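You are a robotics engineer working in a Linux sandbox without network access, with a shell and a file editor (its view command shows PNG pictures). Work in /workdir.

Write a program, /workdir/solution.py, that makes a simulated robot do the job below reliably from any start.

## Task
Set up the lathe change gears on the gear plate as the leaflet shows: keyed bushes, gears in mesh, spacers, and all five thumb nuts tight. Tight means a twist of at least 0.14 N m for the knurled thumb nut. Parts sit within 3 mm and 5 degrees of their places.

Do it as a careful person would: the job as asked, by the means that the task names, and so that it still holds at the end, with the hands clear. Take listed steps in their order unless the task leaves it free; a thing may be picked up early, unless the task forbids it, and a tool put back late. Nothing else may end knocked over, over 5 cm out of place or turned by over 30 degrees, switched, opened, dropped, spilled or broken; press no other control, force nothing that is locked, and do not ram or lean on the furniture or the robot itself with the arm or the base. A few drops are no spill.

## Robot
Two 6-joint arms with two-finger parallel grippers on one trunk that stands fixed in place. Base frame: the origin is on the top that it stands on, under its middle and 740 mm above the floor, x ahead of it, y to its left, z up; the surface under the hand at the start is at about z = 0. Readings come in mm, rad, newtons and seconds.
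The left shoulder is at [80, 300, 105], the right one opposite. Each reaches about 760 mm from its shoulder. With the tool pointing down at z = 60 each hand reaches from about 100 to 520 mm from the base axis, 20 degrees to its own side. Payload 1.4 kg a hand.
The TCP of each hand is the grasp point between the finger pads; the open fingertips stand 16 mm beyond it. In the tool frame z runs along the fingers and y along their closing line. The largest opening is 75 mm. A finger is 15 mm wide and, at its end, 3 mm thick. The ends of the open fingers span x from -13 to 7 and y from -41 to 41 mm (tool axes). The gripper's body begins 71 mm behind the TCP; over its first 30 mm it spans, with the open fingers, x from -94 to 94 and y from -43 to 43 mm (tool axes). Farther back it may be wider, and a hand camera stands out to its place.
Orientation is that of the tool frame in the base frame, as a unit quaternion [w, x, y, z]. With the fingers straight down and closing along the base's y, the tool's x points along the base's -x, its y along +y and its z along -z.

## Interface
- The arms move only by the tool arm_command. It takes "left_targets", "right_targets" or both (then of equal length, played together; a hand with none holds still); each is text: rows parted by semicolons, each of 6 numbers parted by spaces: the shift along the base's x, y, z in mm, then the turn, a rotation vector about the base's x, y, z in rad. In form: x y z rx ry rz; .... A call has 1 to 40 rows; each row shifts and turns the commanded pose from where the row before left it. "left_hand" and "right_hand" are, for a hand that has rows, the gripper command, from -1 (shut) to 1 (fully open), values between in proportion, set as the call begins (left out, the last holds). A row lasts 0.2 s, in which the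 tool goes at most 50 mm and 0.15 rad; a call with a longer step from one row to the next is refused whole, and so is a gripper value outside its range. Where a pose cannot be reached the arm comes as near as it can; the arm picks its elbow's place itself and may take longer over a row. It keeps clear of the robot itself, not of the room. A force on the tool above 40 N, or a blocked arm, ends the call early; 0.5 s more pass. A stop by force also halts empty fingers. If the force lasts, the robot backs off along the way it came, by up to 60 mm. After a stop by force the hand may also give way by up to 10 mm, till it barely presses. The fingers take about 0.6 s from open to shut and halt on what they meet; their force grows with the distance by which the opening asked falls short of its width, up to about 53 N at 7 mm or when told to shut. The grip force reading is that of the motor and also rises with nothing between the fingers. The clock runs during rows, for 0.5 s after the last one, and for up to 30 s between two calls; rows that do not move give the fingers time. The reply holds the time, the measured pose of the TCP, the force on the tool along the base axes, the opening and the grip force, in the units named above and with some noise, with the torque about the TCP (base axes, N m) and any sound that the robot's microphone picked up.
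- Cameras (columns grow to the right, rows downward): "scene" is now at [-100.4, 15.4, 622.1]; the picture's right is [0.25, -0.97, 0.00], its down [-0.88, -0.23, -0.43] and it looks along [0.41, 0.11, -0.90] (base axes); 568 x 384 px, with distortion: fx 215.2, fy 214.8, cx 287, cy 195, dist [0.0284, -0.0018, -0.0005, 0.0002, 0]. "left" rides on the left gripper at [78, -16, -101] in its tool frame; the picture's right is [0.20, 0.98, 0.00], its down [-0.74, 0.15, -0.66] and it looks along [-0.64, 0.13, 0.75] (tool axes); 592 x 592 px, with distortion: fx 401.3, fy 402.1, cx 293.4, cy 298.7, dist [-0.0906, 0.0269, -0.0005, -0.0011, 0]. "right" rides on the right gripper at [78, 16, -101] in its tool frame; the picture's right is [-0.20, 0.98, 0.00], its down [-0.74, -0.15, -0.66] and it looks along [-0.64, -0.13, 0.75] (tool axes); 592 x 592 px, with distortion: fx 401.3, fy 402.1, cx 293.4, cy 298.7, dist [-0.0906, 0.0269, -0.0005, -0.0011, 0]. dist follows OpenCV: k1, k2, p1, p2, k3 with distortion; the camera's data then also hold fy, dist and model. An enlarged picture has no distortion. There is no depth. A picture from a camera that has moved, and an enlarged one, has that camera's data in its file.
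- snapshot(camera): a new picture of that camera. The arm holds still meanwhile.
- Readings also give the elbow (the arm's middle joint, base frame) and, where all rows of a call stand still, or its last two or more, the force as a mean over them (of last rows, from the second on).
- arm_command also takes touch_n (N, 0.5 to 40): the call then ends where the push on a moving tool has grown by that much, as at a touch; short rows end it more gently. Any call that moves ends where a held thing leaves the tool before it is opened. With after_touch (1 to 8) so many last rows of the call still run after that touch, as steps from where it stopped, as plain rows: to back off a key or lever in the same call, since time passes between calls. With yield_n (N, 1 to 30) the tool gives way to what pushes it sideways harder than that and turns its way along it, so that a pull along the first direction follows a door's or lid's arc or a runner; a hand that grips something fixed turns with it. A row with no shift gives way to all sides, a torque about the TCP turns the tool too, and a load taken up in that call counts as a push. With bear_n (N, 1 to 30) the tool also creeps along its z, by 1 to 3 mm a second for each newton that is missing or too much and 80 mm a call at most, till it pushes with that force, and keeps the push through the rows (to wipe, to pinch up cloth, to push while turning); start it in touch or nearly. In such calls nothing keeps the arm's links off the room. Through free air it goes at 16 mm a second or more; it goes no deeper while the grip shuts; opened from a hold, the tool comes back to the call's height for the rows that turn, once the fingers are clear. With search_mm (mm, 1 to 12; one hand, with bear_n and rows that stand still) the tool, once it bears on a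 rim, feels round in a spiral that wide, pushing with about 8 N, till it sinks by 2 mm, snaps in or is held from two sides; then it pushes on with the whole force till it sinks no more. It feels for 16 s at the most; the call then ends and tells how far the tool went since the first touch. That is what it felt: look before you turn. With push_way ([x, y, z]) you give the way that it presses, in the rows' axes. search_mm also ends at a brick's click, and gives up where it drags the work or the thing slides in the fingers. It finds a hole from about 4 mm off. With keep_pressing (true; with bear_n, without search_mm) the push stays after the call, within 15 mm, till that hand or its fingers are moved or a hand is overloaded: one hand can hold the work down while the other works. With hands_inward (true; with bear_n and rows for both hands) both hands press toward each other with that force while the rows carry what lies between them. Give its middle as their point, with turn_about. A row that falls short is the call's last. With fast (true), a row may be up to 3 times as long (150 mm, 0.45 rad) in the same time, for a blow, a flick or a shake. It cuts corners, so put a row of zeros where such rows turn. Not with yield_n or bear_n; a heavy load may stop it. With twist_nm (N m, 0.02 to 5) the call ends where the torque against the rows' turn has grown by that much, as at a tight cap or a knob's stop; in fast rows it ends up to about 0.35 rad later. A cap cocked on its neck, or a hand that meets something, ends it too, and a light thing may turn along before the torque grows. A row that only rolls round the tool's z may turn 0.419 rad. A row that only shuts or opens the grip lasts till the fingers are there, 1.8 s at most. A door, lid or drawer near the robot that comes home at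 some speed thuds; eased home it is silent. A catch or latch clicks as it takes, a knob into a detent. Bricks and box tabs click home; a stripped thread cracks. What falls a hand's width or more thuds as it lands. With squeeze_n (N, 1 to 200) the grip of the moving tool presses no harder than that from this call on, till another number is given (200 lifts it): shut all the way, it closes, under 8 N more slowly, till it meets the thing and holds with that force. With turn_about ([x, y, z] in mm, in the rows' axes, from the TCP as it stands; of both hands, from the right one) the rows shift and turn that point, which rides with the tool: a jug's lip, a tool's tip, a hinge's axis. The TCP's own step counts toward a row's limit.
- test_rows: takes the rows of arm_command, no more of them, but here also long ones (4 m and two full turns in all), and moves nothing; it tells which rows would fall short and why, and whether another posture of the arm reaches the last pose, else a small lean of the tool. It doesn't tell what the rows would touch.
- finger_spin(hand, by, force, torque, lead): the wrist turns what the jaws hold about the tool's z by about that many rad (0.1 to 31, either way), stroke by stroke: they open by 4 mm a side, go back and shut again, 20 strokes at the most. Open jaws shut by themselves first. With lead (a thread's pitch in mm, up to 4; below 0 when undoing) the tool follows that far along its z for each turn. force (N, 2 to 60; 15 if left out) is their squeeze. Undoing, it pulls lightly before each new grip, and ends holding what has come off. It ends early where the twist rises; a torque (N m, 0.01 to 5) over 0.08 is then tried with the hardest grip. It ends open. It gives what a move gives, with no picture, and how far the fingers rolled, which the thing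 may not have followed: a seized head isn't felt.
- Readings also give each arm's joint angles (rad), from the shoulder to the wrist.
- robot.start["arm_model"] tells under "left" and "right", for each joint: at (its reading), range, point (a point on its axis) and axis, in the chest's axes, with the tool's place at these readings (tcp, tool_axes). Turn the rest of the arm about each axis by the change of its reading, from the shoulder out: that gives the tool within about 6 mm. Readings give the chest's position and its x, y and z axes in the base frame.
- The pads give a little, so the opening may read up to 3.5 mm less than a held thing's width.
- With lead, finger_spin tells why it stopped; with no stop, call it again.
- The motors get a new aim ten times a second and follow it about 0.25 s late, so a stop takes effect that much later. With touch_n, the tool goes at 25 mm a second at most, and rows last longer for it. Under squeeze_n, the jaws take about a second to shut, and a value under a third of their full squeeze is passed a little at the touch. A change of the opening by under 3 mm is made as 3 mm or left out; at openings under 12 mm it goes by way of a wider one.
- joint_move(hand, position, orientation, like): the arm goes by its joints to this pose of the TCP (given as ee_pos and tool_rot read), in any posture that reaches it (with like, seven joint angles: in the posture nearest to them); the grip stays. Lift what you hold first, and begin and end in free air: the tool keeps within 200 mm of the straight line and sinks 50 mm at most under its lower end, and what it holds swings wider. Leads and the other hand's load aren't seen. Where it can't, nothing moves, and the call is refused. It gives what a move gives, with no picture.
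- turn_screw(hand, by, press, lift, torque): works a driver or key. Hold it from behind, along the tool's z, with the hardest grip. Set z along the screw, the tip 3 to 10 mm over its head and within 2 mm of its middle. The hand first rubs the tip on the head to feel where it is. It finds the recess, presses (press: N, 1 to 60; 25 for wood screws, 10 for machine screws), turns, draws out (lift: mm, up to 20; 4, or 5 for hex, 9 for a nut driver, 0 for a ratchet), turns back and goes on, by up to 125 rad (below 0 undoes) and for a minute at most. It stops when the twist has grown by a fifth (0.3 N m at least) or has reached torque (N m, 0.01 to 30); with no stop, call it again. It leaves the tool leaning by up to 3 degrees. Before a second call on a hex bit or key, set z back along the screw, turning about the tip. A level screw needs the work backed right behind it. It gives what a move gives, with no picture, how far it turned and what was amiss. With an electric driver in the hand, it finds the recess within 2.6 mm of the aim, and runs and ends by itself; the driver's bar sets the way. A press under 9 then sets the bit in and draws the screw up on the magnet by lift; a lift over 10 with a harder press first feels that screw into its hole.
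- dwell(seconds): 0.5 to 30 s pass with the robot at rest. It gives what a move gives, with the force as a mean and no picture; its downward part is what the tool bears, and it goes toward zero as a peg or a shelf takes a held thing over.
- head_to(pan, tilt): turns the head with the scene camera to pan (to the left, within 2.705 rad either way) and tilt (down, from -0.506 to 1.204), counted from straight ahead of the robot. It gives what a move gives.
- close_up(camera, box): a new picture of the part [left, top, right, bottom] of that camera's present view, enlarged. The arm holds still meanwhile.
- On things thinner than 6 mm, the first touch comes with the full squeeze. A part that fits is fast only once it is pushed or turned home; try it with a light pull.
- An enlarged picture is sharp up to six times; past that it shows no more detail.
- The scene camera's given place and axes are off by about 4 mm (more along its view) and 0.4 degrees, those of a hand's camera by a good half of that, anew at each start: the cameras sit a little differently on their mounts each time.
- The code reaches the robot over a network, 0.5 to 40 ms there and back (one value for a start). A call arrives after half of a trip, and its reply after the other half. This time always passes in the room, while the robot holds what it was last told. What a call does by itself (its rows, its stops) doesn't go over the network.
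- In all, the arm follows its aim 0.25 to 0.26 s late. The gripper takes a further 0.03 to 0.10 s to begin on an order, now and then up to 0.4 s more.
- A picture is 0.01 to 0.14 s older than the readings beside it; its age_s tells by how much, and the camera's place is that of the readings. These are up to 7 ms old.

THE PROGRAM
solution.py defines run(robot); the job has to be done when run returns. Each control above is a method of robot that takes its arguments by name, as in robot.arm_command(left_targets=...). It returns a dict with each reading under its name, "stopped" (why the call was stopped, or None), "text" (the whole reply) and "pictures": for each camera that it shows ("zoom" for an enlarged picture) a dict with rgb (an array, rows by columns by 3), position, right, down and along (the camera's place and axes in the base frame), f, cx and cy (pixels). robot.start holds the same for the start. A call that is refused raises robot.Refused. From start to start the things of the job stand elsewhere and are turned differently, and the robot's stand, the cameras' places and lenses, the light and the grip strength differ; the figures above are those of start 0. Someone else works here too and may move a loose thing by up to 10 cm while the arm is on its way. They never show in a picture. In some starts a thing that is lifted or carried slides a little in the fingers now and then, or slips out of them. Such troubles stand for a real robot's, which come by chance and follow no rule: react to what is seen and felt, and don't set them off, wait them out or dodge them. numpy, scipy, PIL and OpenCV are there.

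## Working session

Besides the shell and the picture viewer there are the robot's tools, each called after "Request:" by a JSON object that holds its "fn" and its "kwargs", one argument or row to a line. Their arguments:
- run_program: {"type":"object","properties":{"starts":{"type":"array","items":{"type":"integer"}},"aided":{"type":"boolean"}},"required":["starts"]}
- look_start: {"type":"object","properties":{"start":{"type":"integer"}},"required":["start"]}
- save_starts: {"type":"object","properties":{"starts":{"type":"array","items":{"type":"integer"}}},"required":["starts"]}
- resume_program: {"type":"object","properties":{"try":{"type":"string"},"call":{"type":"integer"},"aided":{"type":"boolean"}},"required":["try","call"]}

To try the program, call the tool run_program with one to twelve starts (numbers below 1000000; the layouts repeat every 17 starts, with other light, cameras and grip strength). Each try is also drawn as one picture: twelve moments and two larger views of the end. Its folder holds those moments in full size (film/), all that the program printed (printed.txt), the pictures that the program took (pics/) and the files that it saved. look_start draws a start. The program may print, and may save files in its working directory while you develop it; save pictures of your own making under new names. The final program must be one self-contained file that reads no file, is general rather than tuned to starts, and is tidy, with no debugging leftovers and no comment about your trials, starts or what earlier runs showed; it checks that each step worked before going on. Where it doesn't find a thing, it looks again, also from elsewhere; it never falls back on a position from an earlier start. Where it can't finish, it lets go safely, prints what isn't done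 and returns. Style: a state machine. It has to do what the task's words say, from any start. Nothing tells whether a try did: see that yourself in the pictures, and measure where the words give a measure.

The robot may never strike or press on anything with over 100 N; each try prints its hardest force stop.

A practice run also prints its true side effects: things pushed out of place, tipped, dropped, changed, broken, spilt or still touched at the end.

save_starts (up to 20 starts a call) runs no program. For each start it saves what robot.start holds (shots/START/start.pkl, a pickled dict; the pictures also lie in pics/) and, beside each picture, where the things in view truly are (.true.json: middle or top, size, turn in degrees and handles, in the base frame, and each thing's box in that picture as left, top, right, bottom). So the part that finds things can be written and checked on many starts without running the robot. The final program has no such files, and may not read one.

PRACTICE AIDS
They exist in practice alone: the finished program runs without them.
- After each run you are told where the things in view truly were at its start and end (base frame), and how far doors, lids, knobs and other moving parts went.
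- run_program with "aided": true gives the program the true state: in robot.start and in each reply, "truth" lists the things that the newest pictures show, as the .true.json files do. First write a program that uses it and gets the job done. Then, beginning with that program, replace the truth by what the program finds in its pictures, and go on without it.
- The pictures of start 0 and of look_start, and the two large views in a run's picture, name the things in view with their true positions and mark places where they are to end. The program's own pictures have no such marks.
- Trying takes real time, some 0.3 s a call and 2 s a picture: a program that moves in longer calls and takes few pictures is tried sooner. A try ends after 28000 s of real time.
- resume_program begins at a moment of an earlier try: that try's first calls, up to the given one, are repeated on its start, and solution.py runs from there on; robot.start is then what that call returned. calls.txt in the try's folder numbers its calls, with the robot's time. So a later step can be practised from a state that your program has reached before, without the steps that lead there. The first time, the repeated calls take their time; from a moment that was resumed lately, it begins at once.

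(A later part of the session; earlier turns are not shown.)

```bash
cd /workdir; cat src/a_geom.py src/b_shape.py src/c_vision.py
```

```text
"""Sets up the lathe change gears on the gear plate, as the leaflet shows.

Lengths are in mm and angles in rad. A pose is a 4 x 4 matrix.
"""
import itertools
from collections import Counter
from contextlib import suppress
from dataclasses import dataclass, field

import cv2
import numpy as np
from scipy import ndimage
from scipy.sparse.csgraph import dijkstra
from scipy.spatial.distance import cdist
from scipy.spatial.transform import Rotation

# ---------------------------------------------------------------- geometry

DEG = np.pi / 180
UP = np.array([0.0, 0.0, 1.0])
FINGERS_DOWN = np.diag([-1.0, 1.0, -1.0])
norm = np.linalg.norm


def turn(vector):
    return cv2.Rodrigues(np.asarray(vector, float))[0]


def turn_z(angle):
    c, s = np.cos(angle), np.sin(angle)
    return np.array([[c, -s, 0], [s, c, 0], [0, 0, 1]])


def turn_vector(matrix):
    return Rotation.from_matrix(matrix[:3, :3]).as_rotvec()


def pose(rotation=None, place=(0, 0, 0)):
    result = np.eye(4)
    if rotation is not None:
        result[:3, :3] = rotation[:3, :3]
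    result[:3, 3] = place
    return result


def upright(x, y, z=0.0, yaw=0.0):
    return pose(turn_z(yaw), (x, y, z))


def inverse(frame):
    return np.linalg.inv(frame)


def apply(frame, points):
    return np.asarray(points, float) @ frame[:3, :3].T + frame[:3, 3]


def nudge(step):
    """The pose of a small step: a shift, then a rotation vector."""
    return pose(turn(step[3:]), step[:3])


def step_of(frame):
    return np.r_[frame[:3, 3], turn_vector(frame)]


def offset(goal, start):
    """The shift and the turn, in the outer axes, that lead from start to goal."""
    return np.r_[goal[:3, 3] - start[:3, 3], turn_vector(goal[:3, :3] @ start[:3, :3].T)]


def shifted(frame, step):
    """The frame after a shift and, if given, a turn in the outer axes."""
    rotation = turn(step[3:]) @ frame[:3, :3] if len(step) > 3 else frame
    return pose(rotation, frame[:3, 3] + step[:3])


def raised(frame, height):
    return poses(frame[..., :3, :3], frame[..., :3, 3] + height * UP)


def yaw_of(frame):
    return np.arctan2(frame[..., 1, 0] - frame[..., 0, 1], frame[..., 0, 0] + frame[..., 1, 1])


def lean_of(frame):
    return np.arccos(np.clip(frame[2, 2], -1, 1))


def wrap(angle, period=2 * np.pi):
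    return (angle + period / 2) % period - period / 2


def unit(vectors):
    return vectors / np.maximum(norm(vectors, axis=-1, keepdims=True), 1e-12)


def ring(radius, count, first=0.0, last=2 * np.pi):
    angles = np.linspace(first, last, count, endpoint=last - first < 6.28)
    return radius * np.c_[np.cos(angles), np.sin(angles)]


def at_height(points, z):
    return np.c_[points, np.full(len(points), float(z))]


def grid(*axes):
    """All combinations of the values along the axes, one a row."""
    return np.stack(np.meshgrid(*axes, indexing="ij"), -1).reshape(-1, len(axes)).astype(float)


def nearest_rotation(matrix):
    u, _, v = np.linalg.svd(matrix)
    return u @ v


def poses(rotations, places):
    result = np.zeros(rotations.shape[:-2] + (4, 4))
    result[..., :3, :3], result[..., :3, 3], result[..., 3, 3] = rotations, places, 1
    return result


def hand_poses(places, headings, tilts, point=(0, 0, 0)):
    """Tool poses with a level closing line, whose `point` lies at the places.

    The camera looks along the heading; a positive tilt swings the fingers from down toward it.
    """
    headings, tilts = np.broadcast_arrays(headings, tilts)
    rotations = Rotation.from_euler("ZY", np.stack([headings, np.pi - tilts], -1)).as_matrix()
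    return poses(rotations, places - rotations @ point if np.ndim(point) == 1 else
                 places - np.einsum("nij,nj->ni", rotations, point))


def heading_of(vectors):
    return np.arctan2(vectors[..., 1], vectors[..., 0])


def hand_heading(tools):
    return heading_of(tools[..., :2, 1]) - np.pi / 2


def carried(frames, balls):
    """Balls (x, y, z, radius) that ride on each of several frames."""
    centres = balls[:, :3] @ np.swapaxes(frames[..., :3, :3], -1, -2) + frames[..., None, :3, 3]
    return np.concatenate([centres, np.broadcast_to(balls[:, 3:], centres[..., :1].shape)], -1)
def note(*a): pass  #X
def deg(x): return np.r_[x[:3], x[3:] / DEG]  #D
from a_geom import *
# ---------------------------------------------------------------- shapes


class Shape:
    """The edges of a thing, with a map of its heights that tells what it hides.

    An edge point has a place, a direction and a vector across each of the two faces that meet there.
    """

    def __init__(self, half_size, cell):
        self.samples, self.marks, self.cones = [], [], []
        self.half_size, self.cell = np.array(half_size, float), cell
        columns, rows = np.ceil(2 * self.half_size / cell).astype(int) + 1
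        self.heights = np.full((rows, columns), -1.0, np.float32)
        self.top = 0.0

    def add(self, points, ways, one_side, other_side, mark=False):
        """Adds edge points. Marked ones tell which way round the thing is."""
        self.samples.append(np.stack(np.broadcast_arrays(points, ways, one_side, other_side), 1))
        self.marks.append(np.full(len(points), mark))

    def sweep(self, points, normals, profile, mark=False):
        """Adds the inner corners of a profile of (outward, z) that runs along an outline."""
        layers = [at_height(points + out * normals, z) for out, z in profile]
        ways = at_height(normals[:, ::-1] * (-1, 1), 0)
        for before, here, after in zip(layers, layers[1:], layers[2:]):
            self.add(here, ways, before - here, after - here, mark)

    def straight(self, start, end, profile, count, mark=False):
        """Sweeps a profile along a line whose outward side is its right."""
        way = np.subtract(end, start, dtype=float)
        shares = (np.arange(count)[:, None] + 1.0) / (count + 1)
        self.sweep(start + shares * way, np.tile(unit(way[::-1] * (1, -1)), (count, 1)), profile, mark)

    def round(self, profile, count, centre=(0, 0), first=0.0, last=2 * np.pi):
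        """Sweeps a profile of (radius, z) round a centre."""
        self.sweep(np.tile(centre, (count, 1)), ring(1.0, count, first, last), profile)

    def post(self, before, corner, after, low, high, count, mark=False):
        """Adds the upright edge at a corner of an outline."""
        points = np.c_[np.tile(corner, (count, 1)), np.linspace(low, high, count + 2)[1:-1]]
        self.add(points, UP, np.r_[np.subtract(before, corner), 0],
                 np.r_[np.subtract(after, corner), 0], mark)

    def wire(self, corners, spacing):
        """Adds a line through corners that shows from every side."""
        for start, end in zip(corners, corners[1:]):
            points = np.linspace(start, end, int(4 + norm(end - start) / spacing))[1:-1]
            self.add(points, unit(end - start), UP + 0.3, UP + 0.3)

    def cone(self, low, high, count, centre=(0, 0)):
        """Adds the outline of a round face from (radius, z) low to (radius, z) high."""
        for radius, z in np.linspace(low, high, count + 2)[1:-1]:
            self.cones.append((*centre, z, radius, (high[0] - low[0]) / (high[1] - low[1])))

    def fill(self, outline, z):
        cells = np.round((np.asarray(outline) + self.half_size) / self.cell * 16)
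        cv2.fillPoly(self.heights, [cells.astype(np.int32)], float(z), shift=4)
        self.top = max(self.top, z)

    def finish(self):
        self.heights = cv2.erode(self.heights, np.ones((3, 3)))
        self.samples = np.concatenate(self.samples)
        self.cones = np.reshape(self.cones, (-1, 5))
        self.marks = np.concatenate(self.marks + [np.zeros(2 * len(self.cones), bool)])
        return self

    def edges(self, eye):
        """All edge points, their directions and how far the next edge seems to be from each."""
        points, ways, one_side, other_side = self.samples.transpose(1, 0, 2)
        across = unit(np.cross(points - eye, ways))
        one, other = (one_side * across).sum(1), (other_side * across).sum(1)
        found = [(points, ways, np.where(one * other > 0, np.inf, np.minimum(abs(one), abs(other))))]
        centres, radii, slopes = self.cones[:, :3], self.cones[:, 3], self.cones[:, 4]
        away = eye - centres
        spread = (radii + slopes * away[:, 2]) / np.maximum(norm(away[:, :2], axis=1), 1e-6)
        for side in (-1, 1):
            angles = np.arctan2(away[:, 1], away[:, 0]) + side * np.arccos(np.clip(spread, -1, 1))
            rays = np.c_[np.cos(angles), np.sin(angles), 0 * angles]
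            found.append((centres + rays * radii[:, None], unit(rays * slopes[:, None] + UP),
                          np.where(abs(spread) < 0.5, np.inf, 0)))
        return [np.concatenate(column) for column in zip(*found)]

    def hides(self, points, eye):
        """Which of the points this thing hides from the eye (all in its own frame)."""
        rays = unit(eye - points)
        rays[abs(rays) < 1e-9] = 1e-9
        low = (np.r_[-self.half_size, 0] - points) / rays
        high = (np.r_[self.half_size, self.top] - points) / rays
        enter = np.maximum(np.minimum(low, high).max(1), 0.3)
        leave = np.maximum(low, high).min(1)
        hidden = leave > enter
        shares = np.linspace(0, 1, 28) ** 1.6
        along = enter[hidden, None] + shares * (leave - enter)[hidden, None]
        probes = points[hidden, None] + along[..., None] * rays[hidden, None]
        cells = np.round((probes[..., :2] + self.half_size) / self.cell).astype(int)
        hidden[hidden] = (self.heights[cells[..., 1], cells[..., 0]] > probes[..., 2] + 0.1).any(1)
        return hidden
from b_shape import *
# ---------------------------------------------------------------- fitting shapes to pictures


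class View:
    """A picture with its lens. `pose` is the camera's pose as the robot reads it."""

    def __init__(self, picture):
        self.rgb = np.ascontiguousarray(picture["rgb"], np.uint8)
        self.size = np.array(self.rgb.shape[1::-1])
        self.focal = np.array([picture["f"], picture.get("fy", picture["f"])])
        self.centre = np.array([picture["cx"], picture["cy"]]) - 0.5
        self.dist = np.array(picture.get("dist", np.zeros(5)), float)
        axes = np.c_[picture["right"], picture["down"], picture["along"]]
        self.pose = pose(nearest_rotation(axes), picture["position"])
        self.tone = cv2.GaussianBlur(np.log(self.rgb + np.float32(25)) * 100, (0, 0), 0.8)
        self.clear = np.ones(self.rgb.shape[:2], np.uint8)
        self.maps = {}

    def project(self, points):
        """Pixels of points that are given in the camera's frame."""
        flat = np.clip(points[..., :2] / np.maximum(points[..., 2:], 1.0), -3, 3)
        x, y = flat[..., 0], flat[..., 1]
        k1, k2, p1, p2, k3 = self.dist
        r2 = np.minimum(x * x + y * y, 4.0)
        gain = 1 + r2 * (k1 + r2 * (k2 + r2 * k3))
        bent = np.stack([x * gain + 2 * p1 * x * y + p2 * (r2 + 2 * x * x),
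                         y * gain + 2 * p2 * x * y + p1 * (r2 + 2 * y * y)], -1)
        return bent * self.focal + self.centre

    def box_round(self, point, radius):
        """The part of the picture that holds a ball round a point (camera frame), for enlarging."""
        half = np.clip(radius * self.focal[0] * norm(point) / point[2] ** 2 / self.size.min(), 1 / 12, 0.5)
        middle = np.clip(self.project(point), half * self.size, (1 - half) * self.size)
        return [int(value) for value in np.r_[middle - half * self.size, middle + half * self.size]]

    def cover(self, points, margin=1):
        """Marks as hidden what lies behind the body that these points (camera frame) span."""
        if points[:, 2].max() > 1:
            hull = cv2.convexHull(np.round(self.project(points)).astype(np.int32))
            cv2.fillConvexPoly(self.clear, hull, 0)
            cv2.polylines(self.clear, [hull], True, 0, margin)

    def shows(self, pixels, border=4):
        inside = ((pixels >= border) & (pixels < self.size - 1 - border)).all(-1)
        cells = np.clip(np.round(pixels), 0, self.size - 1).astype(int)
        return inside & (self.clear[cells[..., 1], cells[..., 0]] > 0)

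    def sample(self, pixels, image=None):
        flat = np.asarray(pixels, np.float32).reshape(-1, 2)
        padded = np.resize(flat, (len(flat) // 1000 + 1, 1000, 2))
        values = cv2.remap(self.tone if image is None else image, padded, None,
                           cv2.INTER_LINEAR, borderMode=cv2.BORDER_REPLICATE)
        values = values.reshape(padded.size // 2, -1)
        return values[:len(flat)].reshape(*np.shape(pixels)[:-1], values.shape[1])

    def trace(self, points, ways):
        """Pixels of edge points (camera frame) and the edges' normals there."""
        pixels = self.project(points)
        along = unit(self.project(points + 0.05 * ways) - pixels)
        return pixels, along[..., ::-1] * (-1, 1)

    def contrast(self, pixels, normals, width=1.2):
        """How surely, from 0 to 1, an edge with this normal passes through each pixel."""
        along = normals[..., ::-1] * (-1, 1)
        across, beside = (norm(self.sample(pixels + width * way) - self.sample(pixels - width * way),
                               axis=-1) for way in (normals, along))
        return np.maximum(across - beside, 0) / (across + beside + 12)

    def edge_maps(self, shrink):
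        """For eight directions of the normal: how well each pixel of a smaller copy suits it."""
        if shrink not in self.maps:
            small = cv2.resize(self.tone, None, fx=1 / shrink, fy=1 / shrink, interpolation=cv2.INTER_AREA)
            slope = (cv2.Sobel(small, -1, 1, 0) + 1j * cv2.Sobel(small, -1, 0, 1)) / 4
            doubled = (slope ** 2).sum(-1)
            doubled /= abs(doubled) + 8.0 ** 2
            doubled *= cv2.resize(self.clear, small.shape[1::-1], interpolation=cv2.INTER_NEAREST)
            self.maps[shrink] = [(doubled * np.exp(-0.25j * np.pi * k)).real.astype(np.float32)
                                 for k in range(8)]
        return self.maps[shrink]

    def match(self, pixels, normals, shrink, reach):
        """How well the edges suit the picture at each shift of up to `reach` shrunk pixels."""
        maps = self.edge_maps(shrink)
        rows, columns = maps[0].shape
        kinds = np.round(np.arctan2(normals[:, 1], normals[:, 0]) * 8 / np.pi).astype(int) % 8
        corners = np.round((pixels + 0.5) / shrink - 0.5).astype(int) - reach
        side = 2 * reach + 1
        scores = np.zeros((side, side), np.float32)
        for (x, y), kind in zip(corners, kinds):
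            left, top, right, bottom = max(x, 0), max(y, 0), min(x + side, columns), min(y + side, rows)
            if right > left and bottom > top:
                scores[top - y:bottom - y, left - x:right - x] += maps[kind][top:bottom, left:right]
        return scores / max(len(pixels), 1)

    def steps_near(self, pixels, normals, reach, count=4):
        """The strongest steps in tone along each normal: their distances and their weights."""
        spacing = max(1.0, reach / 14)
        offsets = np.arange(-np.ceil(reach / spacing) - 2, np.ceil(reach / spacing) + 3) * spacing
        lines = pixels[:, None] + offsets[:, None] * normals[:, None]
        along = (normals[:, ::-1] * (-1, 1))[:, None]
        tones = np.mean([self.sample(lines + k * along) for k in (-1.5, 0, 1.5)], 0)
        slopes = norm(tones[:, 2:] - tones[:, :-2], axis=-1)
        before, here, after = slopes[:, :-2], slopes[:, 1:-1], slopes[:, 2:]
        peaks = np.where((here > before) & (here >= after), here, 0)
        fine = 0.5 * (before - after) / np.minimum(before - 2 * here + after, -1e-6)
        best = np.argsort(-peaks, axis=1)[:, :count]
        peaks = np.maximum(np.take_along_axis(peaks, best, 1) - 3, 0)
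        places = offsets[2:-2][best] + spacing * np.clip(np.take_along_axis(fine, best, 1), -1, 1)
        return places, peaks / (peaks + 10) * np.sqrt(peaks / (peaks[:, :1] + 1e-6))


@dataclass
class Fit:
    pose: np.ndarray          # the thing in the camera's frame
    weight: np.ndarray        # what the pictures tell of a small step of it (inverse covariance)
    share: float              # the share of its visible edges that were found
    count: int                # how many edge points were in view
    likeness: float = 0.0     # how well the directions of its edges agree with the picture
    key: float = 0.0          # how clearly its key or keyway shows

    @property
    def merit(self):
        return self.share + self.likeness


def visible_edges(group, frame, blockers=(), room=0.5, marked=False):
    """The edges of a group of (shape, pose) that the camera sees with some room round them."""
    eye = inverse(frame)[:3, 3]
    found = []
    for shape, place in group:
        points, ways, rooms = shape.edges(apply(inverse(place), eye))
        found.append((apply(place, points), ways @ place[:3, :3].T, rooms, shape.marks))
    points, ways, rooms, marks = (np.concatenate(column) for column in zip(*found))
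    seen = (rooms > room) & (norm(np.cross(ways, unit(points - eye)), axis=1) > 0.2)
    if marked:
        seen &= marks
    for shape, place in itertools.chain(group, blockers):
        back = inverse(place)
        seen[seen] = ~shape.hides(apply(back, points[seen]), apply(back, eye))
    return points[seen], ways[seen], marks[seen]


def fit_pose(views, group, start, spread, reaches, blockers=(), prior=None):
    """Moves a group of shapes from `start` (camera frame) until its edges lie on those in the views.

    `spread` says how far it may be from `prior` along and about its own axes; `reaches` are the
    distances within which edges are sought, pass by pass.
    """
    frame, prior = start, start if prior is None else prior
    stiffness = np.diag(np.asarray(spread, float) ** -2.0)
    weight, found, count = np.zeros((6, 6)), 0.0, 0
    for reach in reaches:
        points, ways, _ = visible_edges(group, frame, blockers, 1.2 * reach)
        seen = apply(frame, points)
        sets = []
        for view in views:
            pixels, normals = view.trace(seen, ways @ frame[:3, :3].T)
            ok = view.shows(pixels) & (seen[:, 2] > 20)
            if ok.sum() > 3:
                scale = view.focal[0] / np.median(seen[ok, 2])
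                span = max(reach * scale, 2.5)
                steps = view.steps_near(pixels[ok], normals[ok], span)
                sets.append((view, points[ok], pixels[ok], normals[ok], *steps, span, scale))
        for narrowing in (0.6, 0.45, 0.35, 0.28):
            weight, pull, found, count = np.zeros((6, 6)), np.zeros(6), 0.0, 0
            for view, own, pixels, normals, places, strengths, span, scale in sets:
                seen = apply(frame, own)
                now = view.project(seen)
                misses = places - ((now - pixels) * normals).sum(1)[:, None]
                odds = strengths * np.exp(-0.5 * (misses / (narrowing * span)) ** 2)
                total = odds.sum(1) + 1e-9
                miss = (odds * misses).sum(1) / total
                trust = total / (total + 0.25) / (0.6 ** 2 + (0.08 * scale) ** 2)
                slope = np.stack([((view.project(seen + 0.01 * axis) - now) * normals).sum(1) / 0.01
                                  for axis in frame[:3, :3].T], 1)
                rows = np.c_[slope, np.cross(own, slope)]
                weight += rows.T @ (rows * trust[:, None])
                pull += rows.T @ (trust * miss)
                close = abs(misses) < max(0.9, 0.22 * scale)
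                found += (close & (strengths > 0.15)).any(1).sum()
                count += len(own)
            drift = step_of(inverse(prior) @ frame)
            frame = frame @ nudge(np.linalg.solve(weight + stiffness, 1.3 * pull - stiffness @ drift))
    return Fit(frame, weight, found / max(count, 1), count)


def seek(view, group, frame, reach, grain=0.6, blockers=()):
    """Slides a group's picture by up to `reach` mm to where it suits best: (score, frame)."""
    points, ways, marks = visible_edges(group, frame, blockers, grain)
    seen = apply(frame, points[~marks])
    pixels, normals = view.trace(seen, ways[~marks] @ frame[:3, :3].T)
    near = (abs(pixels - view.size / 2) < view.size).all(1)
    if near.sum() < 10:
        return 0.0, frame
    middle = np.median(seen[near], 0)
    scale = view.focal[0] / middle[2]
    shrink = max(1, round(grain * scale))
    cells = int(np.ceil(reach * scale / shrink))
    scores = cv2.GaussianBlur(view.match(pixels[near], normals[near], shrink, cells), (0, 0), 0.7)
    shift = (np.array(np.unravel_index(scores.argmax(), scores.shape))[::-1] - cells) * shrink
    swing = np.cross(unit(middle), unit(middle + np.r_[shift / scale, 0]))
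    return float(scores.max()), pose(turn(swing)) @ frame


def mark_scores(view, shape, frame, yaws, blockers=()):
    """How well the key or keyway suits the picture with the part turned by each yaw."""
    scores = []
    for yaw in yaws:
        points, ways, marks = visible_edges([(shape, pose(turn_z(yaw)))], frame, blockers, marked=True)
        pixels, normals = view.trace(apply(frame, points), ways @ frame[:3, :3].T)
        ok = view.shows(pixels)
        width = max(1.2, 0.25 * view.focal[0] / frame[2, 3])
        scores.append((view.contrast(pixels[ok], normals[ok], width) - 0.12).sum() / np.sqrt(ok.sum() + 8))
    return np.array(scores)


def take_in(values, doubt, miss, fit, vague=(0.6,) * 3 + (0.15 * DEG,) * 3):
    """Better values, and their covariance, after a sighting: they should bring the step `miss(values)` to nought."""
    noise = np.linalg.inv(fit.weight + 1e-6 * np.eye(6)) * 9 + np.diag(np.square(vague))
    better = values
    for _ in range(2):
        now = miss(better)
        slope = np.transpose([(miss(better + step) - now) / 1e-4 for step in 1e-4 * np.eye(len(values))])
        gain = doubt @ slope.T @ np.linalg.inv(slope @ doubt @ slope.T + noise)
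        better = values - gain @ (now - slope @ (better - values))
    return better, doubt - gain @ slope @ doubt
```

```bash
cd /workdir; cat src/d_parts.py src/e_find.py src/f_bench.py
```

```text
from c_vision import *
# ---------------------------------------------------------------- the kit

PLATE_HALF = np.array([149.5, 61.7])
PLATE_TOP = 22.0
SHOULDER = 49.2
STUD_TOP = 60.6
STUDS = np.array([(-90.5, 0.95), (-47.91, 20.8), (-3.5, 0.09), (47.2, 18.57), (89.79, -1.28)])
FLANGE = 4.0
BUSH_HEIGHT = 27.0
GEAR_HEIGHT = 11.0
NUT_HEIGHT = 15.0
LEAFLET_SIZE = np.array([420.0, 297.0])
LEAFLET_LEAN = 30 * DEG
LEAFLET_DEPTH = 190.0
SQUARE = np.array([(-1, -1), (1, -1), (1, 1), (-1, 1), (-1, -1)])


def plate_shape():
    shape = Shape((153, 66), 0.25)
    foot = SQUARE * PLATE_HALF + (0, 1.93)
    corners = SQUARE * (117.38, 47.46)
    side = [(0, 7.1), (10.69, 7.1), (10.69, PLATE_TOP - 2.2), (8.64, PLATE_TOP), (0, PLATE_TOP)]
    quarters = [((k + 2) * np.pi / 2, (k + 3) * np.pi / 2) for k in range(4)]
    shape.fill(foot, 4.7)
    for k in range(4):
        shape.straight(foot[k], foot[k + 1], [(-9, 0.9), (0, 0.9), (0, 4.7), (-2, 4.7)], (50, 22)[k % 2])
        shape.straight(corners[k], corners[k + 1], side, (44, 20)[k % 2])
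        shape.round(side, 6, corners[k], *quarters[k])
        bolt = SQUARE[k] * (139.05, 50.12) + (0, 1.93)
        shape.round([(12, 6.4), (6.37, 6.4), (5, 6.4)], 14, bolt)
        shape.fill(ring(4.6, 12) + bolt, 11)
    for radius, z in side[2:4]:
        shape.fill(np.vstack([ring(radius, 8, *quarters[k]) + corners[k] for k in range(4)]), z)
    for stud in STUDS:
        shape.round([(0, PLATE_TOP), (4.84, PLATE_TOP), (4.84, SHOULDER - 0.6), (3, STUD_TOP), (0, STUD_TOP)],
                    16, stud)
        shape.cone((4.84, PLATE_TOP), (4.84, SHOULDER), 8, stud)
        shape.fill(ring(4.84, 24) + stud, SHOULDER - 0.6)
        shape.fill(ring(3.9, 24) + stud, STUD_TOP - 1)
    return shape.finish()


def on_leaflet(points):
    """Places on the leaflet's face, counted from the middle of its lower edge, in the leaflet's frame."""
    return np.asarray(points, float) @ [(1, 0, 0), (0, np.sin(LEAFLET_LEAN), np.cos(LEAFLET_LEAN))] + 3 * UP


LEAFLET_FACE = (SQUARE[:4] + (0, 1)) * LEAFLET_SIZE / 2
LEAFLET_PRINT = np.array([[(19, 9), (185, 9), (185, 78), (19, 78)],
                          [(-187.5, 38), (-29.5, 9.5), (-13.5, 54.5), (-169, 83.5)],
                          [(-197, 220), (-113, 205), (-105.5, 228), (-186.5, 244.5)],
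                          [(-196, 275), (92, 275), (92, 294), (-196, 294)]])


def leaflet_shape():
    shape = Shape((1, 1), 1)
    for outline in (LEAFLET_FACE, *LEAFLET_PRINT[:3]):
        shape.wire(on_leaflet(outline[[0, 1, 2, 3, 0]]), 8)
    return shape.finish()


def add_keyed_bore(shape, radius, wall):
    half, depth = 2.32, radius + 2.54
    gap = np.arcsin(half / radius)
    mouth = radius * np.cos(gap)
    shape.round([(wall, 0), (radius, 0), (radius, GEAR_HEIGHT), (wall, GEAR_HEIGHT)], 40,
                first=gap + 0.08, last=2 * np.pi - gap - 0.08)
    keyway = [(mouth, -half), (depth, -half), (depth, half), (mouth, half)]
    for start, end, count in zip(keyway, keyway[1:], (4, 6, 4)):
        shape.straight(start, end, [(0, 0), (0, GEAR_HEIGHT), (3, GEAR_HEIGHT)], count, mark=True)
    shape.fill(ring(radius, 48), -1)
    shape.fill(keyway, -1)


def spacer_shape():
    shape = Shape((15, 15), 0.1)
    shape.round([(8, 0), (13.92, 0), (13.92, GEAR_HEIGHT), (8, GEAR_HEIGHT)], 60)
    shape.cone((13.92, 0), (13.92, GEAR_HEIGHT), 5)
    shape.fill(ring(13.92, 64), GEAR_HEIGHT)
    add_keyed_bore(shape, 8.07, 13.92)
    return shape.finish()


def gear_shape(teeth):
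    """A gear of module 2, whose pitch radius equals its count of teeth. A tooth faces the keyway."""
    shape = Shape((teeth + 3, teeth + 3), 0.1)
    flank = np.array([(-2.52, 1.62), (-1, 1.6), (0, 1.34), (1, 0.98), (2, 0.47)]) + (teeth, 0)
    tooth = np.vstack([flank * (1, -1), flank[::-1]])
    outline = np.vstack([tooth @ turn_z(2 * np.pi * k / teeth)[:2, :2].T for k in range(teeth)])
    side = [(-2, 0.45), (0, 0.45), (0, 10.42), (-2, 10.42)]
    for k, (corner, after) in enumerate(zip(outline, np.roll(outline, -1, 0))):
        shape.straight(corner, after, side if 1 < k % 10 < 7 else side[1:], 1)
        if k % 10 in (4, 5):
            shape.post(outline[k - 1], corner, after, 0, GEAR_HEIGHT, 2)
    shape.fill(outline, 10.42)
    shape.fill(ring(teeth - 3.5, 64), GEAR_HEIGHT)
    add_keyed_bore(shape, 8.07, teeth - 3)
    return shape.finish()


def bush_shape():
    shape, top = Shape((14, 14), 0.1), BUSH_HEIGHT
    shape.round([(5, 0), (13, 0), (13, FLANGE - 0.8), (12.72, FLANGE), (7.84, FLANGE)], 60)
    shape.round([(13, FLANGE), (7.84, FLANGE), (7.84, top - 1.07), (6.97, top), (5.85, top),
                 (5.14, top - 0.81), (5.14, 0)], 40)
    shape.cone((7.84, FLANGE), (7.84, top - 1), 12)
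    key = [(7.6, -1.89), (10.3, -1.89), (10.3, 1.89), (7.6, 1.89)]
    shape.straight(key[1], key[2], [(3, FLANGE), (0, FLANGE), (0, top - 4.3), (-2.5, top - 3), (-2.5, top)],
                   6, mark=True)
    for k in (1, 2):
        shape.post(*key[k - 1:k + 2], FLANGE, top - 4.3, 6, mark=True)
        ramp = np.linspace((*key[k], top - 4.3), (7.7, key[k][1], top - 3), 6)[1:-1]
        shape.add(ramp, unit(ramp[1] - ramp[0]), -5 * UP, np.array([0, -2 * key[k][1], 0]), mark=True)
    for outline, z in [(ring(13, 64), FLANGE - 0.8), (ring(12.72, 64), FLANGE), (key, top - 4.3),
                       (ring(7.84, 48), top - 1.07), (ring(6.97, 48), top), (ring(5.85, 48), top - 0.81),
                       (ring(5.14, 48), -1)]:
        shape.fill(outline, z)
    return shape.finish()


def nut_shape():
    shape, top = Shape((13, 13), 0.1), NUT_HEIGHT
    outline = ring(1, 64) * np.tile([12, 11.3], 32)[:, None]
    for corner, after in zip(outline, np.roll(outline, -1, 0)):
        shape.straight(corner, after, [(-3, 1.7), (0, 1.7), (0, top - 0.7), (-6, top)], 1)
    shape.round([(11, top), (4.88, top), (4.16, top - 0.88), (4.16, 0)], 32)
    shape.cone((11.95, 1), (11.95, top), 6)
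    for edge, z in [(outline, top - 0.7), (ring(10.8, 48), top), (ring(4.88, 48), top - 0.88),
                    (ring(4.16, 48), -1)]:
        shape.fill(edge, z)
    return shape.finish()


@dataclass(eq=False)
class Kind:
    name: str
    shape: Shape
    radius: float
    height: float
    width: float              # between the fingers
    tips: float               # the fingertips' height over its underside when it is held
    teeth: int = 0            # teeth or ribs round it
    keyed: bool = True


PLATE = plate_shape()
LEAFLET = leaflet_shape()
BUSH = Kind("keyed bush", bush_shape(), 13, BUSH_HEIGHT, 15.7, 9)
SPACER = Kind("spacer", spacer_shape(), 14, GEAR_HEIGHT, 27.8, 2.5)
NUT = Kind("thumb nut", nut_shape(), 12, NUT_HEIGHT, 24, 3.5, teeth=32, keyed=False)
GEARS = {n: Kind(f"gear {n}", gear_shape(n), n + 2, GEAR_HEIGHT, 2 * n + 4, 2.5, teeth=n)
         for n in (20, 22, 24, 25, 26, 27, 28)}
KINDS = [BUSH, SPACER, NUT, *GEARS.values()]
from d_parts import *
# ---------------------------------------------------------------- finding things

ON_TABLE = [20, 20, 0.1, 1e-4, 1e-4, 0.2]


def straddles(outline, spacing, width):
    """Pairs of points just inside and just outside an outline."""
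    pairs = []
    for start, end in zip(outline, np.roll(outline, -1, 0)):
        out = width * unit((end - start)[::-1] * (1, -1))
        points = np.linspace(start, end, int(3.5 + norm(end - start) / spacing))[1:-1]
        pairs += [(point - out, point + out) for point in points]
    return np.array(pairs)


def likely_places(view, pairs, places, yaws, count=4):
    """The poses on the table at which the first point of each pair is darker than the second."""
    grey, back = view.tone.mean(-1), inverse(view.pose)
    centres = apply(back, at_height(places, 0)).astype(np.float32)[:, None, None]
    scores = np.zeros((len(yaws), len(places)))
    for row, yaw in zip(scores, yaws):
        tones = view.sample(view.project(centres + pairs @ (back[:3, :3] @ turn_z(yaw)).T), grey)
        row[:] = np.clip((tones[..., 1, 0] - tones[..., 0, 0]) / 25, -1, 1).mean(1)
    found = []
    for _ in range(count):
        yaw, place = np.unravel_index(scores.argmax(), scores.shape)
        found.append(upright(*places[place], 0, yaws[yaw]))
        scores[:, norm(places - places[place], axis=1) < 40] = -1
    return found


def fit_on_table(view, shape, guesses):
    fits = [fit_pose([view], [(shape, np.eye(4))], inverse(view.pose) @ guess, ON_TABLE, [12, 9, 7, 5, 3, 2, 1.5])
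            for guess in guesses]
    return max(fits, key=lambda fit: (fit.share - 0.3) * fit.count)


def find_plate(view):
    pairs = np.insert(straddles(SQUARE[:4] * PLATE_HALF, 40, 11), 2, 8, axis=2)
    places = grid(np.arange(-100, 700, 12), np.arange(-700, 700, 12))
    guesses = likely_places(view, pairs, places[norm(places, axis=1) < 700], np.arange(0, 180, 6) * DEG)
    return fit_on_table(view, PLATE, [guess @ upright(0, 0, 0, yaw) for guess in guesses for yaw in (0, np.pi)])


def find_leaflet(view, plate):
    pairs = on_leaflet(np.vstack([straddles(outline, 60, 9) for outline in LEAFLET_PRINT]))
    places = apply(plate, grid(np.arange(-400, 400, 10), np.arange(60, 500, 10), [0]))[:, :2]
    yaws = yaw_of(plate) + np.arange(-45, 46, 5) * DEG
    return fit_on_table(view, LEAFLET, likely_places(view, pairs, places, yaws))


def refit_plate(views, guess, reach, blockers=()):
    """Fits the plate to within `reach` mm of its guessed pose (camera frame); the first view holds all of it."""
    group = [(PLATE, np.eye(4))]
    sight = unit(guess[:3, 3])
    twists = np.arange(-(reach // 10), reach // 10 + 1) * 1.5 * DEG
    _, frame = max((seek(views[0], group, pose(turn(sight * twist)) @ guess, reach, 1.5, blockers)
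                    for twist in twists), key=lambda found: found[0])
    return fit_pose(views, group, frame, [reach] * 3 + [reach / 300] * 3,
                    [6, 4] * (reach > 10) + [3, 2, 1.5, 1, 0.7, 0.5], blockers)


def round_things(view, camera, low, high):
    """Where an enlarged picture shows rings as the parts have them, within a rectangle of the table.

    Each row holds a score and the point where the line of sight meets the height of a gear's face.
    """
    rays = at_height(((SQUARE[:4] + 1) / 2 * view.size - view.centre) / view.focal, 1) @ camera[:3, :3].T
    corners = camera[:2, 3] + rays[:, :2] * (camera[2, 3] - GEAR_HEIGHT) / np.maximum(-rays[:, 2:], 0.01)
    low, high = np.maximum(low, corners.min(0)), np.minimum(high, corners.max(0))
    if (high - low).min() < 20:
        return np.zeros((0, 4))
    lens = np.array([[view.focal[0], 0, view.centre[0]], [0, view.focal[1], view.centre[1]], [0, 0, 1]])
    warp = lens @ (inverse(camera) @ upright(*low, GEAR_HEIGHT))[:3, [0, 1, 3]]
    size, flags = tuple(int(value) for value in high - low), cv2.WARP_INVERSE_MAP | cv2.INTER_LINEAR
    tone = cv2.warpPerspective(view.tone, warp, size, flags=flags, borderMode=cv2.BORDER_REPLICATE)
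    doubled = ((cv2.Sobel(tone, -1, 1, 0) + 1j * cv2.Sobel(tone, -1, 0, 1)) ** 2).sum(-1)
    doubled *= cv2.warpPerspective(view.clear, warp, size, flags=flags) / (abs(doubled) + 24.0 ** 2)

    def circle(radius):
        half = int(radius + 2)
        y, x = np.mgrid[-half:half + 1, -half:half + 1]
        kernel = np.maximum(1 - abs(np.hypot(x, y) - radius), 0) * np.exp(2j * np.arctan2(y, x))
        return sum(cv2.filter2D(np.float32(piece(doubled)), -1, piece(kernel) / abs(kernel).sum())
                   for piece in (np.real, np.imag))

    others = np.max([circle(5.4), circle(13.9)] + [0.25 - circle(teeth) for teeth in (20, 22, 24.5, 27.5)], 0)
    scores = np.maximum(circle(8.05) + others, circle(11.8) + circle(4.4)) / 2
    rows, columns = np.nonzero((scores == ndimage.maximum_filter(scores, 21)) & (scores > 0.47))
    return np.c_[scores[rows, columns], at_height(low + np.c_[columns, rows], GEAR_HEIGHT)]


def locate(view, kind, guess, reach, lean=0.02, blockers=(), trust=0.0, rise=9.0):
    """Fits a part near its guessed pose (camera frame); the blockers' poses are counted from that one.

    `reach`, `rise` and `lean` say how far off the guess may be, `trust` how sure that of its key is.
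    """
    group = [(kind.shape, np.eye(4))]
    reaches = np.array([0.7, 0.5, 0.3]) * max(1.0, 2.5 * guess[2, 3] / view.focal[0])

    def blocking(frame):
        return [(shape, pose(turn_z(-yaw_of(inverse(guess) @ frame))) @ place) for shape, place in blockers]

    def steps(limit, spacing):
        return spacing * np.arange(-round(limit / spacing), round(limit / spacing) + 1)

    def best_starts(phases, pitches):
        found = []
        for phase, pitch, farther in grid(phases, pitches, steps(min(reach, rise), 0.025 * guess[2, 3])):
            start = shifted(guess @ pose(turn_z(phase)), np.r_[farther * unit(guess[:3, 3]), pitch, 0, 0])
            found.append((*seek(view, group, start, reach, 0.3, blocking(start)), phase))
        return sorted(found, key=lambda entry: -entry[0])[:4]

    def refined(start, spin):
        fit = fit_pose([view], group, start, [9, 9, rise, lean, lean, spin], reaches, blocking(start),
                       prior=pose(guess @ pose(turn_z(yaw_of(inverse(guess) @ start))), start[:3, 3]))
        fit.likeness = seek(view, group, fit.pose, 0.1, 0.3, blocking(start))[0]
        return fit

    phase = best_starts(np.arange(-3, 3) * np.pi / 3 / kind.teeth, [0])[0][2] if kind.teeth else 0
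    fit = max((refined(start, 0.1 if kind.teeth else 1e-4) for _, start, _ in best_starts([phase], steps(1.5 * lean, 0.04))),
              key=lambda fit: fit.merit)
    if kind.keyed:
        yaws = wrap(np.linspace(0, 2 * np.pi, kind.teeth or 120, endpoint=False))
        scores = mark_scores(view, kind.shape, fit.pose, yaws, blocking(fit.pose))
        best = np.argmax(scores - trust * np.minimum(abs(yaws) / 0.25, 1))
        fit = refined(fit.pose @ pose(turn_z(yaws[best])), 0.1)
        fit.key = scores[best]
    return fit


def onto_height(camera, point, z):
    """Where the line of sight through a point meets a height."""
    eye = camera[:3, 3]
    return eye + (point - eye) * (z - eye[2]) / (point[2] - eye[2])


def identify(view, camera, point):
    """The kind of part that best suits the line of sight through a point near the table, and its fit."""
    rough = []
    for kind in KINDS:
        guess = inverse(camera) @ upright(*onto_height(camera, point, kind.height)[:2])
        phases = np.arange(4) * np.pi / 2 / kind.teeth if kind in GEARS.values() else [0]
        tries = [seek(view, [(kind.shape, np.eye(4))], guess @ pose(turn_z(phase)), 5) for phase in phases]
        rough.append((*max(tries, key=lambda found: found[0]), kind))
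    rough.sort(key=lambda found: -found[0])
    likely = rough[:1] + [found for found in rough[1:5] if found[0] > 0.22]
    return max(((kind, locate(view, kind, frame, 1.5, 0.01, rise=1.5)) for _, frame, kind in likely),
               key=lambda found: found[1].merit)
from e_find import *
# ---------------------------------------------------------------- what stands on the bench

MAST = np.array([(0, 0, 15, 51)] + [(-0.25 * z, 0, z, 40) for z in range(60, 640, 30)], float)
ARM_FOOT_CORE, ARM_FOOT_RADIUS = np.array([10.0, 74.0, 40.0]), 41.0
ARM_BASE_RADIUS, ARM_BASE_HEIGHT = 68.0, 150.0


@dataclass(eq=False)
class Part:
    kind: Kind
    pose: np.ndarray          # in the base frame while it is loose, in the plate's frame on a stud
    merit: float = np.inf     # how well it suited the picture, so long as it was seen only from afar
    tried: list = field(default_factory=list)      # the tool's poses in attempts that came to nothing

    def misgivings(self, grasps):
        """How much speaks against each grasp because one like it has failed."""
        return sum(4 * np.exp(-8 * ((self.pose @ grasps - tool)[:, :3, :3] ** 2).sum((1, 2))) for tool in self.tried)


def outside(*gaps):
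    """The distance from a convex body, given those from its pairs of faces."""
    gaps = np.stack(np.broadcast_arrays(*gaps))
    return norm(np.maximum(gaps, 0), axis=0) + np.minimum(gaps.max(0), 0)


class Bench:
    """Knows where things are, and how much room they leave."""

    def __init__(self):
        self.plate = self.leaflet = None
        self.arms, self.loose = [], []
        self.stacks = [[] for _ in STUDS]
        self.table = [(0.0, 0.0)]             # points that are known to lie on the table

    def on_table(self, points, margin):
        corners = [apply(self.plate, at_height(SQUARE * PLATE_HALF, 0))[:, :2],
                   apply(self.leaflet, on_leaflet(LEAFLET_FACE[:2]))[:, :2]]
        hull = cv2.convexHull(np.float32(np.vstack([self.table, *corners, *(arm.linkage.base for arm in self.arms)])))
        return np.array([cv2.pointPolygonTest(hull, tuple(point[:2]), True) for point in points]) > margin

    def posts(self, skip=None):
        """Upright cylinders (x, y, radius, height) round the studs and the parts."""
        posts = [(*apply(self.plate, (*stud, 0))[:2], 5, STUD_TOP) for stud in STUDS]
        placed = [(part, self.plate @ part.pose) for stack in self.stacks for part in stack]
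        for part, place in placed + [(part, part.pose) for part in self.loose]:
            if part is not skip:
                posts.append((*place[:2, 3], part.kind.radius, place[2, 3] + part.kind.height))
        return np.array(posts)

    def from_plate(self, points):
        x, y, z = np.moveaxis(abs(apply(inverse(self.plate), points)), -1, 0)
        return np.minimum(outside(x - PLATE_HALF[0], y - PLATE_HALF[1] - 2, z - 11),
                          outside(x - 128, y - 58, z - PLATE_TOP))

    def from_leaflet(self, points):
        x, y, z = np.moveaxis(apply(inverse(self.leaflet), points), -1, 0)
        sine, cosine = np.sin(LEAFLET_LEAN), np.cos(LEAFLET_LEAN)
        beside = abs(x) - LEAFLET_SIZE[0] / 2
        card = outside(beside, abs(z * sine - y * cosine), y * sine + z * cosine - LEAFLET_SIZE[1], -y)
        return np.minimum(card - 12, outside(beside, -y, y - LEAFLET_DEPTH, z) - 4)

    def from_robot(self, points, others=()):
        """The distance from the mast, the arms' bases and other sets of balls."""
        balls = np.vstack([MAST, *others])
        gaps = [(cdist(points.reshape(-1, 3), balls[:, :3]) - balls[:, 3]).min(1).reshape(points.shape[:-1])]
        for arm in self.arms:
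            away = abs(points - (*arm.linkage.base, 0))
            gaps += [outside(norm(away[..., :2], axis=-1) - ARM_BASE_RADIUS, away[..., 2] - ARM_BASE_HEIGHT),
                     outside(*np.moveaxis(away - ARM_FOOT_CORE, -1, 0)) - ARM_FOOT_RADIUS]
        return np.min(gaps, 0)

    def room(self, balls, skip=None, others=()):
        """For each set of balls, its distance from the nearest thing that stands on the table."""
        points, posts = balls[..., :3], self.posts(skip)
        gaps = np.min([self.from_plate(points), self.from_leaflet(points), self.from_robot(points, others)], 0)
        low = points[..., 2] - balls[..., 3] < posts[:, 3].max() + 40
        beside = cdist(points[low, :2], posts[:, :2]) - posts[:, 2]
        gaps[low] = np.minimum(gaps[low], outside(beside, points[low, 2:] - posts[:, 3]).min(1))
        return (gaps - balls[..., 3]).min(-1)

    def blockers(self, plate, skip=None):
        """The parts on the studs as (shape, pose), given the plate's pose."""
        return [(part.kind.shape, plate @ part.pose) for stack in self.stacks for part in stack if part is not skip]
```

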